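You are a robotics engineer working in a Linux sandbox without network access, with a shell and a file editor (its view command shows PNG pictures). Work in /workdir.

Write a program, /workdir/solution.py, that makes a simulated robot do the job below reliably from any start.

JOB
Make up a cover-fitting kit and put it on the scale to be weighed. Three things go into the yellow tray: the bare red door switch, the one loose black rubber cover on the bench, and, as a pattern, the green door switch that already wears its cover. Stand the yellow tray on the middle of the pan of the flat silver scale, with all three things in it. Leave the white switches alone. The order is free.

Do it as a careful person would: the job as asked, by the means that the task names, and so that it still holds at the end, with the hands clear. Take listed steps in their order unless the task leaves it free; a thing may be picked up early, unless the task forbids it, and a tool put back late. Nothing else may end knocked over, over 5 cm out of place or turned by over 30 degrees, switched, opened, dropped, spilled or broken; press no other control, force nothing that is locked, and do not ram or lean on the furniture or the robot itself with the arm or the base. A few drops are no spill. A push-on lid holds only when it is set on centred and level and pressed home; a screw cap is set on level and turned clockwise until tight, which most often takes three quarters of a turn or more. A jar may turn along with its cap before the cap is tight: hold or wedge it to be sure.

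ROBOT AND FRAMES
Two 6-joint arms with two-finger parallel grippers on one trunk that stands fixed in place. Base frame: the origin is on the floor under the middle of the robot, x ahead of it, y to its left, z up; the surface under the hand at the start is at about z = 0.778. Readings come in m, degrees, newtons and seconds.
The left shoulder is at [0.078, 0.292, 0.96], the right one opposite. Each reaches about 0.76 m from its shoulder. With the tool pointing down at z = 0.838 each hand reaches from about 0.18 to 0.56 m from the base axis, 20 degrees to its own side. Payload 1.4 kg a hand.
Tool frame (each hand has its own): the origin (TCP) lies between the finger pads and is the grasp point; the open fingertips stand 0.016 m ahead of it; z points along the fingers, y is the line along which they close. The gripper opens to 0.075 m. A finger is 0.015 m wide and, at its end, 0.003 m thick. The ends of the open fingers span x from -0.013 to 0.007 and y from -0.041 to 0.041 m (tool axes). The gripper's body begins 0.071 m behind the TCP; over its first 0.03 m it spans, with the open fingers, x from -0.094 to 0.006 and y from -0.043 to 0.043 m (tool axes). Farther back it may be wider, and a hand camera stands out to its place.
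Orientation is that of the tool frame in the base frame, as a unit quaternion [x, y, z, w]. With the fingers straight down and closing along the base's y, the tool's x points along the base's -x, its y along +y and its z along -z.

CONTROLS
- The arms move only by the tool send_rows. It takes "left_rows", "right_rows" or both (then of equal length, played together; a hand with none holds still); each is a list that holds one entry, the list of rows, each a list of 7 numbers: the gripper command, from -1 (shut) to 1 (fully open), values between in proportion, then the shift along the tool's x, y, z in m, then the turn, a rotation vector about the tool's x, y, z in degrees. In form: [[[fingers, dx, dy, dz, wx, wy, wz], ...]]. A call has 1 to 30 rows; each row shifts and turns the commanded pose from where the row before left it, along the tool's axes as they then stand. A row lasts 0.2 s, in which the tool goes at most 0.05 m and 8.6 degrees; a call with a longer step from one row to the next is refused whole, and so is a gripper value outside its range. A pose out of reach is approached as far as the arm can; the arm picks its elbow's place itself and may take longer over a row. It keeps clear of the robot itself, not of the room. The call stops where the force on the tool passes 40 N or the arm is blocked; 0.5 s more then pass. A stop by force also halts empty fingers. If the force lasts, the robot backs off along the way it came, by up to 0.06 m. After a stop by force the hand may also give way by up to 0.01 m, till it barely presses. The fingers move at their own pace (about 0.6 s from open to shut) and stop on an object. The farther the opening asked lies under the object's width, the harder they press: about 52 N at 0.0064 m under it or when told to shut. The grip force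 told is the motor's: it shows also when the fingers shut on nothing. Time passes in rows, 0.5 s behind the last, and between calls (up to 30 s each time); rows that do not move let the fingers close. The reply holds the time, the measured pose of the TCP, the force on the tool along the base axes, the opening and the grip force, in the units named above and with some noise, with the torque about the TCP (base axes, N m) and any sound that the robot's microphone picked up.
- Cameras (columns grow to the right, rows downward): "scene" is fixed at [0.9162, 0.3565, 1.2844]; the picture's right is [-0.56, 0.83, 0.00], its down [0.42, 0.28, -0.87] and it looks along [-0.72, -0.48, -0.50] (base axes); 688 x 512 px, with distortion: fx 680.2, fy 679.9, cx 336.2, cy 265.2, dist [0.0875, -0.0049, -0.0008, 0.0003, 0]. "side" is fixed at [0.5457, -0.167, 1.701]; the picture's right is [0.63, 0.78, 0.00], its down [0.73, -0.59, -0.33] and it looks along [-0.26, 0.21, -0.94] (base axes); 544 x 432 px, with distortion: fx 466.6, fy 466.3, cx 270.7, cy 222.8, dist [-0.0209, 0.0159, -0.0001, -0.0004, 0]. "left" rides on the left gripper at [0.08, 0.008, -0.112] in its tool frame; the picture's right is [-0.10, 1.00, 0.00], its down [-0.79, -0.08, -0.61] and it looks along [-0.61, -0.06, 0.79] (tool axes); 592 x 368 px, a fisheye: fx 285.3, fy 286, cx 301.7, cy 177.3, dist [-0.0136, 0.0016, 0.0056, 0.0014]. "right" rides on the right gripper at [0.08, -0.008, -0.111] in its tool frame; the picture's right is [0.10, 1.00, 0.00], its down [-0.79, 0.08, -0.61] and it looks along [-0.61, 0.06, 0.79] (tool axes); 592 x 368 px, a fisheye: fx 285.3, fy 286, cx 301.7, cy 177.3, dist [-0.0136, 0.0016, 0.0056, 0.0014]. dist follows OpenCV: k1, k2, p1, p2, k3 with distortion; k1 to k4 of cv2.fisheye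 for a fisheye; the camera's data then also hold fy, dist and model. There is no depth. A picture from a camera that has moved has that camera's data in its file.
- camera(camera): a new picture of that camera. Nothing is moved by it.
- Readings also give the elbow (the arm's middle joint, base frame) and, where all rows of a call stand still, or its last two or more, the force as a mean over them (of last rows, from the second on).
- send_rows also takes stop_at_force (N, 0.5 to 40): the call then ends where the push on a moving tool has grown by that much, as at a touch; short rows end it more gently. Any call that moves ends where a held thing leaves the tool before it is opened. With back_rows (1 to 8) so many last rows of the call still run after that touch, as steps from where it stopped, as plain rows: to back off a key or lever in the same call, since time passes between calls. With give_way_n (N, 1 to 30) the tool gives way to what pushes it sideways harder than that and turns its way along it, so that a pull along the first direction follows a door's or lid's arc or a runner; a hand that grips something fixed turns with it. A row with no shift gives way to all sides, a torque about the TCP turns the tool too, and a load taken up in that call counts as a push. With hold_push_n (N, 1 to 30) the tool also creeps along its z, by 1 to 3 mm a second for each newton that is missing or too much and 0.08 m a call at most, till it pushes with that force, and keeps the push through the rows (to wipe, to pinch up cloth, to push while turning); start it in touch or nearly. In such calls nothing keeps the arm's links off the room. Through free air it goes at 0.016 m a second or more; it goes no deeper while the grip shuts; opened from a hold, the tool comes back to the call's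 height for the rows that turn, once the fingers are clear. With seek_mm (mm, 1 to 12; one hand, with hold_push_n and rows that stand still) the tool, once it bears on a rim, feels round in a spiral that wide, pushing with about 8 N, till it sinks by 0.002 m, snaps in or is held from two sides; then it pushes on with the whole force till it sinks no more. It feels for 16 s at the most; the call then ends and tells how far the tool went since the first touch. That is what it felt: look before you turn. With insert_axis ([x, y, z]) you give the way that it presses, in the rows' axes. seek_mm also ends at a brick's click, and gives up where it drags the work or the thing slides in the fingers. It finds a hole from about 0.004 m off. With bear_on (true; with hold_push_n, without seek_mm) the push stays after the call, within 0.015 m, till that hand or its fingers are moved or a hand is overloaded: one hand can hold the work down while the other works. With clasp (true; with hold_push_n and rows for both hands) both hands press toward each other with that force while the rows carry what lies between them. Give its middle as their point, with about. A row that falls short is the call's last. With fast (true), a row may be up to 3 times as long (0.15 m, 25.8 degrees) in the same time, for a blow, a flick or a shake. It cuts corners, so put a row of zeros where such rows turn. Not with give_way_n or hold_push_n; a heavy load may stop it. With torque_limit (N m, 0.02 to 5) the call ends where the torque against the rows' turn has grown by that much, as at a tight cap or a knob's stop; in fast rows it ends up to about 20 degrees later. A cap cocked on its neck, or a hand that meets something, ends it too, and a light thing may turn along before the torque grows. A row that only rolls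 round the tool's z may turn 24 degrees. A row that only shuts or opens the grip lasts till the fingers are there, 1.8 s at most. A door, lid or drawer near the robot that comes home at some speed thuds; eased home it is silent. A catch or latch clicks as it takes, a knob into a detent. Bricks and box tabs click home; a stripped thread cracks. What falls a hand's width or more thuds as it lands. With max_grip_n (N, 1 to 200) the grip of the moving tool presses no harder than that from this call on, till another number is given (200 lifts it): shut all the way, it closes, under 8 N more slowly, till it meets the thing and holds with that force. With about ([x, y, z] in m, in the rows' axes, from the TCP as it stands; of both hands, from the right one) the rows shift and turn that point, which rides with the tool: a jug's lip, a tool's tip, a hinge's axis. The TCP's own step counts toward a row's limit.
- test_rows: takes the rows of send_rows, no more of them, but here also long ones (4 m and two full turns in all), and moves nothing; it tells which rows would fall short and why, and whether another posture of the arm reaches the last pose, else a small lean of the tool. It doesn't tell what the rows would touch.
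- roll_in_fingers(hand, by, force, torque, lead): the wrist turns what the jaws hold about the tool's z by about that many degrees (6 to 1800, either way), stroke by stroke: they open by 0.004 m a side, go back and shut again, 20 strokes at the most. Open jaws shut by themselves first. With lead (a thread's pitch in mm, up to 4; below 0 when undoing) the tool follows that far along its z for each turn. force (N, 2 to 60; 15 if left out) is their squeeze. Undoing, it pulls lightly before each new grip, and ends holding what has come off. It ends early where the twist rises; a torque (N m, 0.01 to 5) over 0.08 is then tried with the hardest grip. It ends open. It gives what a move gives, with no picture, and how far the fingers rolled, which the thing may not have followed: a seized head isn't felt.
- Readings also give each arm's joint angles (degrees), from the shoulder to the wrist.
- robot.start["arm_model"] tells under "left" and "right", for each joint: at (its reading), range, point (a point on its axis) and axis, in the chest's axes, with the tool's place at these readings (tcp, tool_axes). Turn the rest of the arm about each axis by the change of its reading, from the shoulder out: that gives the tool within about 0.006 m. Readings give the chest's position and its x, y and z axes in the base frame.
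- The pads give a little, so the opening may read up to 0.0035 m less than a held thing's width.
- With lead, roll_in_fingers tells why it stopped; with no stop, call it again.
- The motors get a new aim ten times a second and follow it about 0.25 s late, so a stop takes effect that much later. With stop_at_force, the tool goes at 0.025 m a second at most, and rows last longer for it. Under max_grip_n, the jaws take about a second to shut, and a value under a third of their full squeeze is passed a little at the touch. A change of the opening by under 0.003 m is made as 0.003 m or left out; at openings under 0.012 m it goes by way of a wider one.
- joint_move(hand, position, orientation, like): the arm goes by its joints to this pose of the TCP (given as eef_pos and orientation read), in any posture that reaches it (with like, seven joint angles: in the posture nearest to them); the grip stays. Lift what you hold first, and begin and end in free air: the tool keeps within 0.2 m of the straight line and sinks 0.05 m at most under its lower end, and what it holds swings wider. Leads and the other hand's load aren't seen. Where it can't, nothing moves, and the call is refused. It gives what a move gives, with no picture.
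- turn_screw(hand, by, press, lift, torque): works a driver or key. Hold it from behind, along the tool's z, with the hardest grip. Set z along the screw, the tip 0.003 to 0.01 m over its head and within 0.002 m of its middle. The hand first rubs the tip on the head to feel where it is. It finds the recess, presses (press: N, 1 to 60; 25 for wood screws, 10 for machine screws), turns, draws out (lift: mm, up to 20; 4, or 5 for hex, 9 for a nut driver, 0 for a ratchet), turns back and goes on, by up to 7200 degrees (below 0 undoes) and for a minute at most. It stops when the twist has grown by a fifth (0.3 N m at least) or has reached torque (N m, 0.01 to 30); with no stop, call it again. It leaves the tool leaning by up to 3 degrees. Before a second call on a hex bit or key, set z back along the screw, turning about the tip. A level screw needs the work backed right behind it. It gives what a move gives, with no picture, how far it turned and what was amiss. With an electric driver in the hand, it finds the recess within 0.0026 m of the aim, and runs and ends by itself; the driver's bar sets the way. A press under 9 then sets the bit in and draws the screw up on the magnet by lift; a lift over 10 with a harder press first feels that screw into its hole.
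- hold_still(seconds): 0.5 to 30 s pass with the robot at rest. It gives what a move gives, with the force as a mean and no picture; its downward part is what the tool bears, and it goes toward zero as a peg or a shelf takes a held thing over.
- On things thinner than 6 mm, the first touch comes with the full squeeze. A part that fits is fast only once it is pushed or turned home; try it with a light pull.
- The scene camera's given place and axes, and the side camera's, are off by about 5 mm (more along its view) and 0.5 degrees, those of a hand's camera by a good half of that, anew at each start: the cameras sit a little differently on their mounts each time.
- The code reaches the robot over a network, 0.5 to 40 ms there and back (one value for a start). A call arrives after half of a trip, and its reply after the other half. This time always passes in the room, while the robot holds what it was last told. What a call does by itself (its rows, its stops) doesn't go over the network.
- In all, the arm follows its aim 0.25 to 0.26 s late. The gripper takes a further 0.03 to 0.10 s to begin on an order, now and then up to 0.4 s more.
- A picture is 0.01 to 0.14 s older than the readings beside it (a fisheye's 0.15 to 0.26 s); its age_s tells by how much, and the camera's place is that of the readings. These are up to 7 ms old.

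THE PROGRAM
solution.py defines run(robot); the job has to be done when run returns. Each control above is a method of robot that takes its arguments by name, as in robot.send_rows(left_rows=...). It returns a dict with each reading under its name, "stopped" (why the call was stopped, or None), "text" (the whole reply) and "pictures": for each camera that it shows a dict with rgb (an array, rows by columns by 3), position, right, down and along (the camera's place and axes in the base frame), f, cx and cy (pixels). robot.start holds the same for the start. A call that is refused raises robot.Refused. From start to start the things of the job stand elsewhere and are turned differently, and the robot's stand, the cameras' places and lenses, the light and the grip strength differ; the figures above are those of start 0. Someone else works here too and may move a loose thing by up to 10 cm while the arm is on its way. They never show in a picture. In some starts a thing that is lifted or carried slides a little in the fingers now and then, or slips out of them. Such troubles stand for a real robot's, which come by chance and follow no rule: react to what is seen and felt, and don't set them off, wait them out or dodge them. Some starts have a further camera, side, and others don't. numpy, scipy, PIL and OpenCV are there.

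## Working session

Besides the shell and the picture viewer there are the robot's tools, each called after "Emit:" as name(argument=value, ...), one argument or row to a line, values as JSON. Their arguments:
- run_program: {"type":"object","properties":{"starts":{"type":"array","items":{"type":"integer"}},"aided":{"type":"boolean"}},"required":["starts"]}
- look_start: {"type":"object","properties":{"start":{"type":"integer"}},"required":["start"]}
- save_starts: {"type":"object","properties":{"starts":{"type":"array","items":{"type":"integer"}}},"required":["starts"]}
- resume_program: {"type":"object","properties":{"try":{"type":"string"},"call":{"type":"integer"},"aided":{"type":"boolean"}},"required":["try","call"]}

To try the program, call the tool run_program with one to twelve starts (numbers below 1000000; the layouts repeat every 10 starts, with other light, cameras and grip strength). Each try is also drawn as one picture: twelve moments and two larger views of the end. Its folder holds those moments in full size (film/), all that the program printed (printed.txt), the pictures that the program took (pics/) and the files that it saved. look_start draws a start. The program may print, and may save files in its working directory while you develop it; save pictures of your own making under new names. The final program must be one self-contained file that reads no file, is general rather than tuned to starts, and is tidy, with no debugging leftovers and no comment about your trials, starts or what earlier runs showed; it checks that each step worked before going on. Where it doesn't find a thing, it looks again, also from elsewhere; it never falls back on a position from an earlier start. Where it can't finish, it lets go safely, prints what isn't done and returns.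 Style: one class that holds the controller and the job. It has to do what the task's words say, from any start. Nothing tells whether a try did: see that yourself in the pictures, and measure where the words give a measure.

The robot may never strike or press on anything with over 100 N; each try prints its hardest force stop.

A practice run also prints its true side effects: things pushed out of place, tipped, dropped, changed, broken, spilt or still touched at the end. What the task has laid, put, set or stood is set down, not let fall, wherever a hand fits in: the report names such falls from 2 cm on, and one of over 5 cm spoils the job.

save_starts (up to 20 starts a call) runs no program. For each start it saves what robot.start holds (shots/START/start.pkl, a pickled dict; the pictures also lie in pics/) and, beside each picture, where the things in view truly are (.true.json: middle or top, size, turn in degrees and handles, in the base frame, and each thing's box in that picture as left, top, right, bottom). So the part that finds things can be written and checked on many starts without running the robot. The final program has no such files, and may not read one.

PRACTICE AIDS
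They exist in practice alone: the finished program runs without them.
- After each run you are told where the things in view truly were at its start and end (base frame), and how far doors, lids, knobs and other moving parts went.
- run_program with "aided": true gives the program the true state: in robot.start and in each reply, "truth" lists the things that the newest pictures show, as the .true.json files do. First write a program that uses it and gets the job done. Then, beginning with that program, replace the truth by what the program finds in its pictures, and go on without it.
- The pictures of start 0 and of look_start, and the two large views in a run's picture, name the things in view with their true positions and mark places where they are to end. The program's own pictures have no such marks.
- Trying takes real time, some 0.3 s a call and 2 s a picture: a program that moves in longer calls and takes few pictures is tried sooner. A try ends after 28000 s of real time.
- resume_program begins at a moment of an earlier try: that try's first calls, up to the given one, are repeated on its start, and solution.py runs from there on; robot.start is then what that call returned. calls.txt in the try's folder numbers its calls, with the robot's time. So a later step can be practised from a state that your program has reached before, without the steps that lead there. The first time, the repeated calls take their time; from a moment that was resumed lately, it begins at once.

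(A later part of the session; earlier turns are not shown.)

```bash
cd /workdir && ls && wc -l src/*.py && cat src/a_head.py src/b_arms.py
```

```text
base.py
base2.py
build.py
cal.py
cal2.py
cal3.py
cal4.py
cal5.py
cal6.py
common.py
crops.py
dev_tail.py
e1.py
ed.py
exp1.py
fing.py
fing2.py
kin.py
mock.py
nt.sh
off.py
pics
q.py
runs
shots
solution.py
src
start0
t1.py
t10.py
t11.py
t12.py
t13.py
t14.py
t2.py
t3.py
t4.py
t5.py
t6.py
t7.py
t8.py
t9.py
tt.py
v
  334 src/a_head.py
  203 src/b_arms.py
  445 src/c_see.py
  427 src/d_job.py
 1409 total
"""Make up a cover-fitting kit and stand it on the scale.

The arms' readings are some degrees off, so both arms are first calibrated from their own
hand cameras. The tray is then stood on the middle of the pan, and the green switch, the loose
cover and the red switch are set down in it. Each step starts from fresh pictures and is checked
in new ones; whatever was moved or has slipped is found again and fetched again.

Poses are 4x4 matrices in the base frame, lengths are metres.
"""
from itertools import combinations, product
from types import SimpleNamespace

import cv2
import numpy as np
from scipy.optimize import minimize
from scipy.spatial import ConvexHull
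from scipy.spatial.transform import Rotation

SIDES = {"left": 1, "right": -1}
JOINTS = [0, 1, 3, 4, 5, 6]           # the six real joints among the seven that are read
BENCH_HEIGHT = 0.778
FULL_OPENING = 0.075
MIDDLE = np.array([0.44, 0.0])        # of the part of the bench that the arms can reach
AREA = (0.17, 0.75, -0.42, 0.42)      # x and y limits of the search
CELL = 0.002                          # grid of the top views of that area

# The tray's and the scale's frames lie in the middle of their bottoms, x along the longer side.
TRAY = SimpleNamespace(half=np.array([0.085, 0.060]), corner=0.0115, height=0.043, taper=0.002,
                       floor=0.003)
SCALE = SimpleNamespace(half=np.array([0.110, 0.085]), corner=0.02, height=0.018,
                        pan=0.018, button=np.array([-0.086, -0.055]))
CLUTTER = SimpleNamespace(half=np.array([0.03, 0.03]), corner=0.03, height=0.026)   # any other thing

# Sections through a finger: tool z, tool x of its back edge, thickness. Its front edge is straight.
FINGER = np.array([[0.016, -0.004, 0.004], [0.0, -0.018, 0.008], [-0.015, -0.031, 0.011],
                   [-0.03, -0.045, 0.017], [-0.045, -0.07, 0.024], [-0.055, -0.094, 0.026],
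                   [-0.07, -0.094, 0.026]])
FINGER_FRONT = 0.006
PAD = np.array([-0.002, 0.0, 0.008])  # the spot between the fingertips that takes a small thing

CARRY_HEIGHT = 0.085                  # of the fingertips over the bench, clear of the tray on the scale
CENTRED = 0.012                       # how far from the pan's middle the tray may stand
SOFT_GRIP, FIRM_GRIP, TOUCH = 20, 200, 22   # newtons; the joints' friction counts as touch, too

# Where the left hand looks from (the right one mirrors it): the spot's x and y from the middle,
# the hand's yaw, the distance, the tilt and the sideways tilt.
SURVEY = [(0.0, 0.12, 10, 0.38, -15, 0), (-0.1, 0.06, 25, 0.32, -15, 10), (0.05, 0.08, 25, 0.28, 15, -15),
          (0.08, 0.0, -30, 0.30, 20, 15), (0.0, -0.1, -60, 0.34, 0, -15), (-0.1, -0.08, -80, 0.30, -15, 10),
          (-0.02, -0.05, -10, 0.28, 5, 20), (0.0, 0.05, -50, 0.27, -10, -20)]
WIDE_SURVEY = [(-0.16, 0.25, 0, 0.32, -25, 0), (0.0, 0.28, 20, 0.32, -15, 0), (0.14, 0.2, 0, 0.3, 0, 0),
               (0.14, 0.05, -25, 0.3, 0, 0), (0.0, 0.1, 70, 0.3, -15, 0), (0.02, 0.0, -100, 0.3, -15, 0),
               (-0.16, 0.05, -45, 0.32, -25, 0)]
# Views into the tray: the spot's x from its middle, the swing round it, the distance and the tilt.
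INSPECTION = [(-0.03, -50, 0.3, -15), (0.03, 50, 0.3, -15), (-0.02, 0, 0.36, -15), (-0.03, 0, 0.42, 5)]


# ---------------------------------------------------------------------------- geometry

def make_pose(position=(0, 0, 0), rotation=np.eye(3)):
    position, rotation = np.asarray(position, float), np.asarray(rotation, float)
    pose = np.zeros(np.broadcast_shapes(position.shape[:-1], rotation.shape[:-2]) + (4, 4))
    pose[..., :3, :3], pose[..., :3, 3], pose[..., 3, 3] = rotation, position, 1
    return pose


def turn(vector):
    return Rotation.from_rotvec(vector).as_matrix()


def turn_vector(rotation):
    return Rotation.from_matrix(rotation).as_rotvec()


def upright(x, y, z, yaw):
    return make_pose((x, y, z), turn([0, 0, yaw]))


def heading(pose):
    return np.arctan2(pose[1, 0], pose[0, 0])


def lean(pose):
    """Angle in degrees between a pose's z axis and the vertical."""
    return np.degrees(np.arccos(min(1.0, abs(pose[2, 2]))))


def raised(pose, height):
    return make_pose(np.multiply.outer(height, [0, 0, 1])) @ pose


def transform(pose, points):
    return points @ np.swapaxes(pose[..., :3, :3], -1, -2) + pose[..., None, :3, 3]


def tool_rotation(yaw, tilt=0.0, sideways=0.0):
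    """The tool pointing down, turned by yaw, its fingers tilted away from its camera (degrees)."""
    angles = np.stack(np.broadcast_arrays(yaw, np.negative(tilt), sideways), -1)
    return Rotation.from_euler("ZYX", angles, degrees=True).as_matrix() @ np.diag([-1.0, 1, -1])


def pose_gap(a, b):
    """Distance in metres and angle in degrees between poses."""
    step = np.linalg.inv(a) @ b
    return (np.linalg.norm(step[..., :3, 3], axis=-1),
            np.degrees(np.linalg.norm(turn_vector(step[..., :3, :3]), axis=-1)))


def outline_distance(xy, half, corner):
    """Signed distance from a rounded rectangle about the origin, negative inside."""
    d = np.abs(xy) - (half - corner)
    outside = np.hypot(np.maximum(d[..., 0], 0), np.maximum(d[..., 1], 0))
    return outside + np.minimum(np.maximum(d[..., 0], d[..., 1]), 0) - corner


def footprint_distance(points, pose, shape):
    """The same for points of the base frame and the outline of a shape that stands at a pose."""
    local = (points[..., :2] - pose[:2, 3]) @ turn([0, 0, heading(pose)])[:2, :2]
    return outline_distance(local, shape.half, shape.corner)


def footprint(points):
    """The pose and the shape of the smallest upright box round some points."""
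    (x, y), size, angle = cv2.minAreaRect(np.float32(points[:, :2] * 1000))
    return (upright(x / 1000, y / 1000, 0, np.radians(angle)),
            SimpleNamespace(half=np.array(size) / 2000, corner=0.004, height=points[:, 2].max()))


def hand_points(opening):
    """Points on the fingers, the gripper's body and its camera, in the tool frame."""
    points = []
    for z in np.r_[np.arange(0.016, -0.05, -0.006), -0.055]:
        back, thick = (np.interp(-z, -FINGER[:, 0], FINGER[:, k]) for k in (1, 2))
        xs = np.linspace(back, FINGER_FRONT, 2 + int((FINGER_FRONT - back) / 0.012))
        points += [(x, side * (opening / 2 + t), z) for x, side, t in product(xs, (-1, 1), (0, thick))]
    points += product(np.linspace(-0.094, 0.006, 5), np.linspace(-0.045, 0.045, 5), [-0.063])
    points += product((0.04, 0.065, 0.1), (-0.022, 0, 0.022), (-0.098, -0.13))
    return np.array(points)


def robust_fit(residuals, start, sigma, scales, weights=1.0, expected=0.0):
    """Least squares that ignores residuals far over each of the scales in turn; the unknowns are
    thought to lie within about sigma of what is expected."""
    x, prior = np.array(start, float), 1 / np.asarray(sigma, float) ** 2
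    for scale in scales:
        r = residuals(x)
        jacobian = np.array([residuals(x + 1e-5 * e) - r for e in np.eye(len(x))]) / 1e-5
        weighted = jacobian * (weights / (1 + (r / scale) ** 2))
        x -= np.linalg.solve(weighted @ jacobian.T + np.diag(prior), weighted @ r + prior * (x - expected))
    return x


# ---------------------------------------------------------------------------- the small things

def block(x0, x1, half_width, z0, z1):
    return np.array(list(product((x0, x1), (-half_width, half_width), (z0, z1))))


def ring(x, radius, z):
    a = np.linspace(0, 2 * np.pi, 12, endpoint=False)
    return np.c_[x + radius * np.cos(a), radius * np.sin(a), np.full(12, z)]


def tab(half_length, half_width, z0, z1):
    """A plate that is square at one end and round at the other."""
    end = half_length - half_width
    return np.vstack([block(-half_length, end, half_width, z0, z1),
                      ring(end, half_width, z0), ring(end, half_width, z1)])


def switch_body(colour):
    return [(colour, block(-0.021, -0.008, 0.0075, -0.013, 0.010)),
            (colour, block(-0.008, 0.002, 0.0075, -0.007, 0.010))]


def cover_parts(z):
    return [("black", tab(0.0245, 0.0105, z - 0.0075, z - 0.002)),
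            ("black", np.vstack([ring(-0.014, 0.010, z - 0.002), ring(-0.014, 0.010, z + 0.001),
                                 ring(-0.014, 0.005, z + 0.007)])),
            ("black", np.vstack([ring(-0.014, 0.0045, z + 0.007), ring(-0.014, 0.0045, z + 0.011)]))]


def make_model(colour, parts, balance, grips):
    """parts: (colour, convex points) from low z to high z. balance: the centre of mass.
    grips: (axis of the model to close along, point to close on, width there, drawback)."""
    points = np.vstack([p for _, p in parts])
    hull, rests = ConvexHull(points), []
    for corners, plane in zip(hull.simplices, hull.equations):
        down = plane[:3]
        shares = np.linalg.solve(np.vstack([np.c_[points[corners].T, down], [1, 1, 1, 0]]),
                                 np.r_[balance, 1])[:3]
        if shares.min() > -0.1 and all(down @ known < np.cos(np.radians(20)) for known in rests):
            rests.append(down)
    rests = [Rotation.align_vectors([0, 0, -1], down)[0].as_matrix() for down in rests]
    centre = np.mean([p.mean(0) for c, p in parts if c == colour][:2], 0)
    return SimpleNamespace(colour=colour, parts=parts, points=points, rests=rests, centre=centre,
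                           balance=np.array(balance), grips=grips)


MODELS = {
    "red switch": make_model(
        "red", switch_body("red") + [
            (None, tab(0.0225, 0.009, 0.010, 0.0118)), ("red", block(-0.021, 0.002, 0.0075, 0.0118, 0.0135)),
            ("black", np.vstack([ring(-0.014, 0.0025, 0.0135), ring(-0.014, 0.0025, 0.024)]))],
        (-0.008, 0, 0.004),
        [(0, (0, 0, 0.008), 0.045, 0), (1, (-0.010, 0, 0.002), 0.018, 0),
         (2, (-0.002, 0, 0.001), 0.030, 3)]),
    "green switch": make_model(
        "green", switch_body("green") + cover_parts(0.017), (-0.008, 0, 0.005),
        [(0, (0, 0, 0.010), 0.050, 0), (1, (-0.008, 0, 0.006), 0.022, 0),
         (2, (0.003, 0, 0.004), 0.030, 3)]),
    "rubber cover": make_model(
        "black", cover_parts(0), (-0.003, 0, -0.003),
        [(1, (-0.004, 0, -0.004), 0.022, 0), (0, (0, 0, -0.004), 0.050, 1.5),
         (2, (0.007, 0, -0.005), 0.014, 0.5)]),
}


# ---------------------------------------------------------------------------- pictures

def project(picture, camera, points):
    """Pixels of points, seen by a camera at the given pose (x right, y down, z along its view)."""
    local = (points - camera[:3, 3]) @ camera[:3, :3]
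    k = np.r_[picture.get("dist", []), np.zeros(5)]
    radius = np.maximum(np.hypot(local[..., 0], local[..., 1]), 1e-9)
    angle = np.arctan2(radius, local[..., 2])
    if picture.get("model") == "fisheye":
        bent = angle * np.polyval(np.r_[k[3::-1], 1], np.minimum(angle, 1.5) ** 2)
    else:
        bent = np.tan(np.minimum(angle, 1.2))
        bent = bent * np.polyval([k[4], k[1], k[0], 1], np.minimum(bent, 1) ** 2)
    focal = [picture["f"], picture.get("fy", picture["f"])]
    return local[..., :2] * (bent / radius)[..., None] * focal + [picture["cx"], picture["cy"]]


def pixel_rays(picture, pixels):
    """Unit rays of pixels in the camera's frame."""
    angles = np.linspace(1e-6, 1.4 if picture.get("model") == "fisheye" else 1.15, 400)
    table = project(picture, np.eye(4), np.c_[np.sin(angles), 0 * angles, np.cos(angles)])
    xy = (pixels - [picture["cx"], picture["cy"]]) / [picture["f"], picture.get("fy", picture["f"])]
    radius = np.maximum(np.hypot(*xy.T), 1e-9)
    angle = np.interp(radius, (table[:, 0] - picture["cx"]) / picture["f"], angles)
    return np.c_[xy * (np.sin(angle) / radius)[:, None], np.cos(angle)]


def sample(image, pixels):
    return cv2.remap(image, pixels.astype(np.float32), None, cv2.INTER_LINEAR)


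def ramp(value, low, high):
    return np.clip((value - low) / (high - low), 0, 1).astype(np.float32)


def area_grid():
    xs, ys = np.arange(AREA[0], AREA[1], CELL), np.arange(AREA[2], AREA[3], CELL)
    return np.stack(np.meshgrid(xs, ys, [0.0], indexing="ij"), -1)[:, :, 0]


def colour_maps(rgb, white):
    """How surely each pixel has each of the colours that matter; white is the bench's colour."""
    image = cv2.GaussianBlur(rgb.astype(np.float32), (0, 0), 0.6) / np.float32(white)
    r, g, b = cv2.split(image)
    high, low = np.maximum(np.maximum(r, g), b), np.minimum(np.minimum(r, g), b)
    red = ramp((r - g - 0.6 * np.maximum(g - b, 0)) / (r + 0.06), 0.14, 0.30) * ramp(r, 0.10, 0.17)
    green = ramp((g - np.maximum(r, b)) / (g + 0.06), 0.10, 0.22) * ramp(g, 0.15, 0.22)
    return {"red": red, "green": green,
            "black": ramp(high, 0.50, 0.32) * ramp(high - low, 0.22, 0.13) * (1 - red) * (1 - green),
            "pale": ramp(low, 0.45, 0.6) * ramp((high - low) / (high + 0.01), 0.28, 0.16),
            "yellow": ((g > 0.55 * r) & (g < 1.05 * r) & (r > 0.2) & (b < 0.26 * (r + g))).astype(np.float32),
            "yellowness": (r + g) / 2 - b, "light": high}


def clear_pixels(picture, mount, opening, margin):
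    """Mask of the pixels that show the room, not the camera's own hand or the lens's rim."""
    hidden = np.zeros(picture["rgb"].shape[:2], np.uint8)
    solids = [np.array(list(product((-0.094, -0.04, 0.008), np.linspace(-0.045, 0.045, 7), (-0.061, -0.11))))]
    for side, k in product((-1, 1), range(len(FINGER) - 1)):
        solids.append(np.array([(x, side * (opening / 2 + t), z) for z, back, thick in FINGER[k:k + 2]
                                for x in (back, FINGER_FRONT) for t in (0, thick)]))
    for solid in solids:
        cv2.fillConvexPoly(hidden, cv2.convexHull(np.int32(np.round(project(picture, mount, solid)))), 1)
    hidden = cv2.dilate(hidden, cv2.getStructuringElement(cv2.MORPH_ELLIPSE, (2 * margin + 1,) * 2))
    rows, columns = np.indices(hidden.shape)
    hidden[np.hypot(columns - picture["cx"], rows - picture["cy"]) > 0.5 * hidden.shape[1]] = 1
    hidden[:2], hidden[-2:], hidden[:, :2], hidden[:, -2:] = 1, 1, 1, 1
    return (1 - hidden).astype(np.float32)


def tray_edge_rays(view):
    """Rays along the outline of the tray, wherever nothing hides it."""
    def spots(pixels):
        """Where the rays of pixels pass at about the tray's height."""
        rays = pixel_rays(view.picture, pixels.astype(float)) @ view.camera[:3, :3].T
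        reach = (BENCH_HEIGHT + 0.03 - view.camera[2, 3]) / np.minimum(rays[:, 2:], -1e-3)
        return np.float32(view.camera[:2, 3] + rays[:, :2] * reach)

    _, labels, stats, centres = cv2.connectedComponentsWithStats(np.uint8(view.colours["yellow"] * view.clear))
    x, y = spots(centres).T
    areas = stats[:, cv2.CC_STAT_AREA] * ((x > AREA[0]) & (x < AREA[1]) & (y > AREA[2]) & (y < AREA[3]))
    areas[0] = 0
    main = np.argmax(areas)
    if areas[main] < 800:
        return np.zeros((0, 3))
    mask = np.uint8(((areas > 150) & (np.hypot(x - x[main], y - y[main]) < 0.16))[labels])
    edge = np.vstack(cv2.findContours(mask, cv2.RETR_EXTERNAL, cv2.CHAIN_APPROX_NONE)[0])[::4, 0]
    hull = cv2.convexHull(spots(edge))   # an edge well inside it is that of a label or of something in front
    edge = edge[[cv2.pointPolygonTest(hull, tuple(map(float, spot)), True) < 0.003 for spot in spots(edge)]]
    soft = cv2.GaussianBlur(mask.astype(np.float32), (0, 0), 2)
    outward = -np.stack(np.gradient(soft)[::-1], -1)[edge[:, 1], edge[:, 0]]
    outward /= np.linalg.norm(outward, axis=1, keepdims=True) + 1e-9
    steps = np.arange(-3, 4.01, 0.25)
    across = edge[:, None] + outward[:, None] * steps[:, None]
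    profile = sample(view.colours["yellowness"], across)
    inner, outer = profile[:, :4].mean(1, keepdims=True), profile[:, -4:].mean(1, keepdims=True)
    good = ((sample(view.clear, across).min(1) > 0.99) & (sample(view.colours["black"], across)[:, -1] < 0.5)
            & (inner - outer > 0.12)[:, 0])
    share = np.clip((profile - outer) / np.maximum(inner - outer, 1e-3), 0, 1)[:, 2:-4]
    offset = steps[2] + 0.25 * (share.sum(1, keepdims=True) - 0.5)
    return pixel_rays(view.picture, (edge + outward * offset)[good])


def wall_distances(tray, origins, rays, low=0.0):
    """How far outside the tray's wall rays pass, at several heights up to its rim, and how far
    from their origins that is."""
    origins, rays = (origins - tray[:3, 3]) @ tray[:3, :3], rays @ tray[:3, :3]
    heights = np.linspace(low, TRAY.height, 7)
    reach = (heights - origins[..., 2:]) / np.minimum(rays[..., 2:], -0.05)
    xy = origins[..., None, :2] + rays[..., None, :2] * reach[..., None]
    return outline_distance(xy, TRAY.half, TRAY.corner) + TRAY.taper * (1 - heights / TRAY.height), reach


def tray_misfit(tray, origins, rays):
    """Angles in milliradians by which rays miss the outline of a tray at this pose."""
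    distances, reach = wall_distances(tray, origins, rays)
    return 1000 * (distances / np.maximum(reach, 0.02)).min(-1)


class KitJob:
    """The two arms with their cameras, what they have seen, and the job."""

    def __init__(self, robot):
        self.robot = robot
        self.reading = robot.start
        self.arms = {hand: self.make_arm(hand) for hand in SIDES}
        self.bench = BENCH_HEIGHT
        self.scale = None         # poses, as last seen
        self.tray = None
        self.things = {}
        self.clutter = []         # places of other things that the hands must miss
        self.active = None        # the hand that is out over the bench
        self.load = None          # the grasp with which that hand holds something

    # ------------------------------------------------------------------------ kinematics

    def make_arm(self, hand):
        model, chest = self.reading["arm_model"][hand], np.array(self.reading["chest position"])
        axes = np.array(model["axis"])[JOINTS]
        axes /= np.linalg.norm(axes, axis=1, keepdims=True)
        points = np.array(model["point"])[JOINTS] + chest
        twists = np.zeros((6, 4, 4))
        twists[:, :3, :3] = np.cross(np.eye(3), axes[:, None])
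        twists[:, :3, 3] = np.cross(points, axes)
        low, high = np.radians(np.array(model["range"])[JOINTS] + [3, -3]).T
        low[2] = np.radians(30)   # keeps the elbow from stretching straight
        picture = self.reading["pictures"][hand]
        camera = make_pose(picture["position"], Rotation.from_matrix(
            np.array([picture["right"], picture["down"], picture["along"]]).T).as_matrix())
        tool = make_pose(np.array(model["tcp"]) + chest,
                         Rotation.from_matrix(np.array(model["tool_axes"]).T).as_matrix())
        mount = np.linalg.inv(self.read_pose(hand)) @ camera
        return SimpleNamespace(axes=axes, points=points, twists=twists, tool=tool, low=low, high=high,
                               zero=np.radians(np.array(model["at"])[JOINTS]), offsets=np.zeros(6),
                               base=np.eye(4), mount=mount, given_mount=mount,
                               white=np.full(3, 200.0), opening=FULL_OPENING)

    def forward(self, hand, angles):
        """The tool's pose at these joint angles, and its Jacobian."""
        arm, angles = self.arms[hand], np.asarray(angles)
        pose, axes, points = np.broadcast_to(np.eye(4), angles.shape[:-1] + (4, 4)), [], []
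        for k, twist in enumerate(arm.twists):
            axes.append(pose[..., :3, :3] @ arm.axes[k])
            points.append(pose[..., :3, :3] @ arm.points[k] + pose[..., :3, 3])
            angle = (angles[..., k] - arm.zero[k])[..., None, None]
            pose = pose @ (np.eye(4) + np.sin(angle) * twist + (1 - np.cos(angle)) * (twist @ twist))
        pose, axes, points = pose @ arm.tool, np.stack(axes, -2), np.stack(points, -2)
        jacobian = np.concatenate([np.cross(axes, pose[..., None, :3, 3] - points), axes], -1)
        return pose, np.swapaxes(jacobian, -1, -2)

    def inverse(self, hand, poses, seeds=None):
        """Joint readings that truly bring the tool to each pose, and whether they do so well clear of
        the wrist's end stop. Out of reach, the tool leans rather than falls short."""
        def damped_step(jacobian, error):
            back = np.swapaxes(jacobian, 1, 2)
            return (back @ np.linalg.solve(jacobian @ back + 3e-5 * np.eye(6), error[..., None]))[..., 0]

        arm = self.arms[hand]
        poses = np.linalg.inv(arm.base) @ np.reshape(poses, (-1, 4, 4))
        angles = np.tile(np.radians([25.0, 45, 80, 50, 90, 0]), (len(poses), 1)) if seeds is None else seeds
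        weight = np.array([1, 1, 1, 0.06, 0.06, 0.06])
        for _ in range(25):
            reached, jacobian = self.forward(hand, angles + arm.offsets)
            error = weight * np.c_[poses[:, :3, 3] - reached[:, :3, 3],
                                   turn_vector(poses[:, :3, :3] @ np.swapaxes(reached[:, :3, :3], 1, 2))]
            if np.abs(error).max() < 2e-5:
                break
            step = damped_step(jacobian * weight[:, None], error)
            free = np.where(step < 0, angles > arm.low, angles < arm.high)
            step = damped_step(jacobian * weight[:, None] * free[:, None], error)
            step /= np.maximum(1, np.abs(step).max(1, keepdims=True) / 0.4)
            angles = np.clip(angles + step, arm.low, arm.high)
        elbow, wrist = np.degrees(angles[:, 2:4]).T
        return angles, (np.abs(error).max(1) < 2e-4) & (elbow > 34) & (wrist < np.interp(elbow, (34, 80), (68, 81)))

    def joints(self, hand):
        return np.radians(np.array(self.reading[f"{hand}_joint angles"])[JOINTS])

    def read_pose(self, hand):
        return make_pose(self.reading[f"{hand}_eef_pos"],
                         Rotation.from_quat(self.reading[f"{hand}_orientation"]).as_matrix())

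    def reached(self, hand, angles):
        """Where the tool truly is at these joint readings."""
        return self.arms[hand].base @ self.forward(hand, angles + self.arms[hand].offsets)[0]

    def true_pose(self, hand, angles, read):
        """A read pose of the tool, corrected for the arm's errors."""
        return self.reached(hand, angles) @ np.linalg.inv(self.forward(hand, angles)[0]) @ read

    def pose(self, hand):
        return self.true_pose(hand, self.joints(hand), self.read_pose(hand))

    # ------------------------------------------------------------------------ moving

    def send(self, hand, steps, **options):
        """Plays steps of the tool (shift and turn); tells whether they ran to their end."""
        grip = float(np.clip(2 * self.arms[hand].opening / FULL_OPENING - 1, -1, 1))
        rows = [[grip, *map(float, step)] for step in steps]
        for first in range(0, len(rows), 30):
            self.reading = self.robot.send_rows(**{f"{hand}_rows": [rows[first:first + 30]]}, **options)
            if self.reading["stopped"]:
                return False
        return True

    def grip(self, hand, opening, **options):
        """Sets the fingers and gives the opening at which they came to rest."""
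        self.arms[hand].opening = opening
        self.send(hand, np.zeros((4, 6)), **options)
        return self.reading[f"{hand}_opening"]

    def way(self, hand, goal, count, straight):
        """Read poses that lead to the goal, by a straight line or by turning the joints evenly
        without sagging on the way."""
        start, now = self.pose(hand), self.joints(hand)
        end = self.inverse(hand, goal, now[None] if straight else None)[0]
        shares = np.linspace(0, 1, count + 1)[1:, None]
        angles = now + shares * (end - now)
        if straight:
            swing = turn_vector(start[:3, :3].T @ goal[:3, :3])
            line = make_pose(start[:3, 3] + shares * (goal[:3, 3] - start[:3, 3]),
                             start[:3, :3] @ turn(shares * swing))
        else:
            line = self.reached(hand, angles)
            level = start[2, 3] + shares[:, 0] * (goal[2, 3] - start[2, 3])
            line = raised(line, np.maximum(level - line[:, 2, 3], 0))
        angles = self.inverse(hand, line, angles)[0]
        short, leaning = pose_gap(self.reached(hand, angles[-1]), goal)
        if short > 0.01 or leaning > 8:
            raise RuntimeError(f"the {hand} hand cannot reach where it has to go")
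        return np.concatenate([self.read_pose(hand)[None], self.forward(hand, angles)[0]])

    def move(self, hand, goal, straight=True, stride=0.025, **options):
        """One pass toward the goal; tells whether nothing stopped it."""
        poses = self.way(hand, goal, 8, straight)
        lengths, angles = pose_gap(poses[:-1], poses[1:])
        count = max(1, int(np.ceil(8 * max(lengths.max() / stride, angles.max() / 6.5))))
        poses = self.way(hand, goal, count, straight)
        steps = np.linalg.inv(poses[:-1]) @ poses[1:]
        steps = np.c_[steps[:, :3, 3], np.degrees(turn_vector(steps[:, :3, :3]))]
        return self.send(hand, np.vstack([steps, np.zeros(6)]), **options)

    def go(self, hand, goal, tolerance=0.012, straight=True, stride=0.025):
        """Moves to the goal and makes up for what the soft joints leave over."""
        distance = np.inf
        for _ in range(6):
            before = distance
            if not self.move(hand, goal, straight or distance < 0.05, stride):
                raise RuntimeError(f"the {hand} hand was stopped: {self.reading['stopped']}")
            distance, angle = pose_gap(self.pose(hand), goal)
            if distance < tolerance and angle < 400 * tolerance + 0.3 or distance > max(0.02, before - 0.003):
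                break
        if distance > max(0.008, 2 * tolerance):
            raise RuntimeError(f"the {hand} hand did not get where it was sent")

    def lower(self, hand, goal, up=(0, 0, 1)):
        """Comes gently down onto a goal from the given direction, in stages that each make up for
        the error of the last; gives the height that is left where something is in the way."""
        def height(pose):
            return self.pose(hand)[2, 3] - pose[2, 3]

        for back in (0.055, 0.04, 0.026, 0.014, 0.005, 0.0):
            stage = make_pose(np.multiply(up, back)) @ goal
            for _ in range(3):
                before = height(stage)
                if before < (0.005 if back else 0.002):
                    break
                self.move(hand, stage, stride=0.004, stop_at_force=TOUCH)
                if height(stage) > before - 0.0015 and self.reading[f"{hand}_ft_force"][2] > TOUCH / 4:
                    break
            if height(stage) > 0.005:
                break
        return height(goal)

    def rise(self, hand, height=0.1):
        """Draws the hand up until its fingertips are this far over the bench, straight up as far as
        the arm allows; tells whether nothing stopped it."""
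        for _ in range(4):
            pose = self.pose(hand)
            missing = self.bench + height - transform(pose, hand_points(0))[:, 2].min()
            if missing < 0.008:
                break
            inward = (self.arms[hand].points[0] - pose[:3, 3]) * [1, 1, 0]
            ways = np.array(list(product(np.arange(0, 0.4, 0.03), (missing, min(missing, 0.03)))))
            goals = make_pose(ways[:, :1] * inward) @ raised(pose, ways[:, 1])
            reachable = self.inverse(hand, goals, np.tile(self.joints(hand), (len(goals), 1)))[1]
            if not self.move(hand, goals[np.argmax(reachable)], stride=0.015):
                return False
        return True

    def park(self, hand):
        self.rise(hand)
        self.go(hand, make_pose((0.25, 0.36 * SIDES[hand], self.bench + 0.21), tool_rotation(0)),
                tolerance=0.03, straight=False, stride=0.04)

    def use(self, hand):
        """Gives this hand the bench to itself."""
        if self.active != hand:
            self.park("left" if hand == "right" else "right")
            self.active = hand
```

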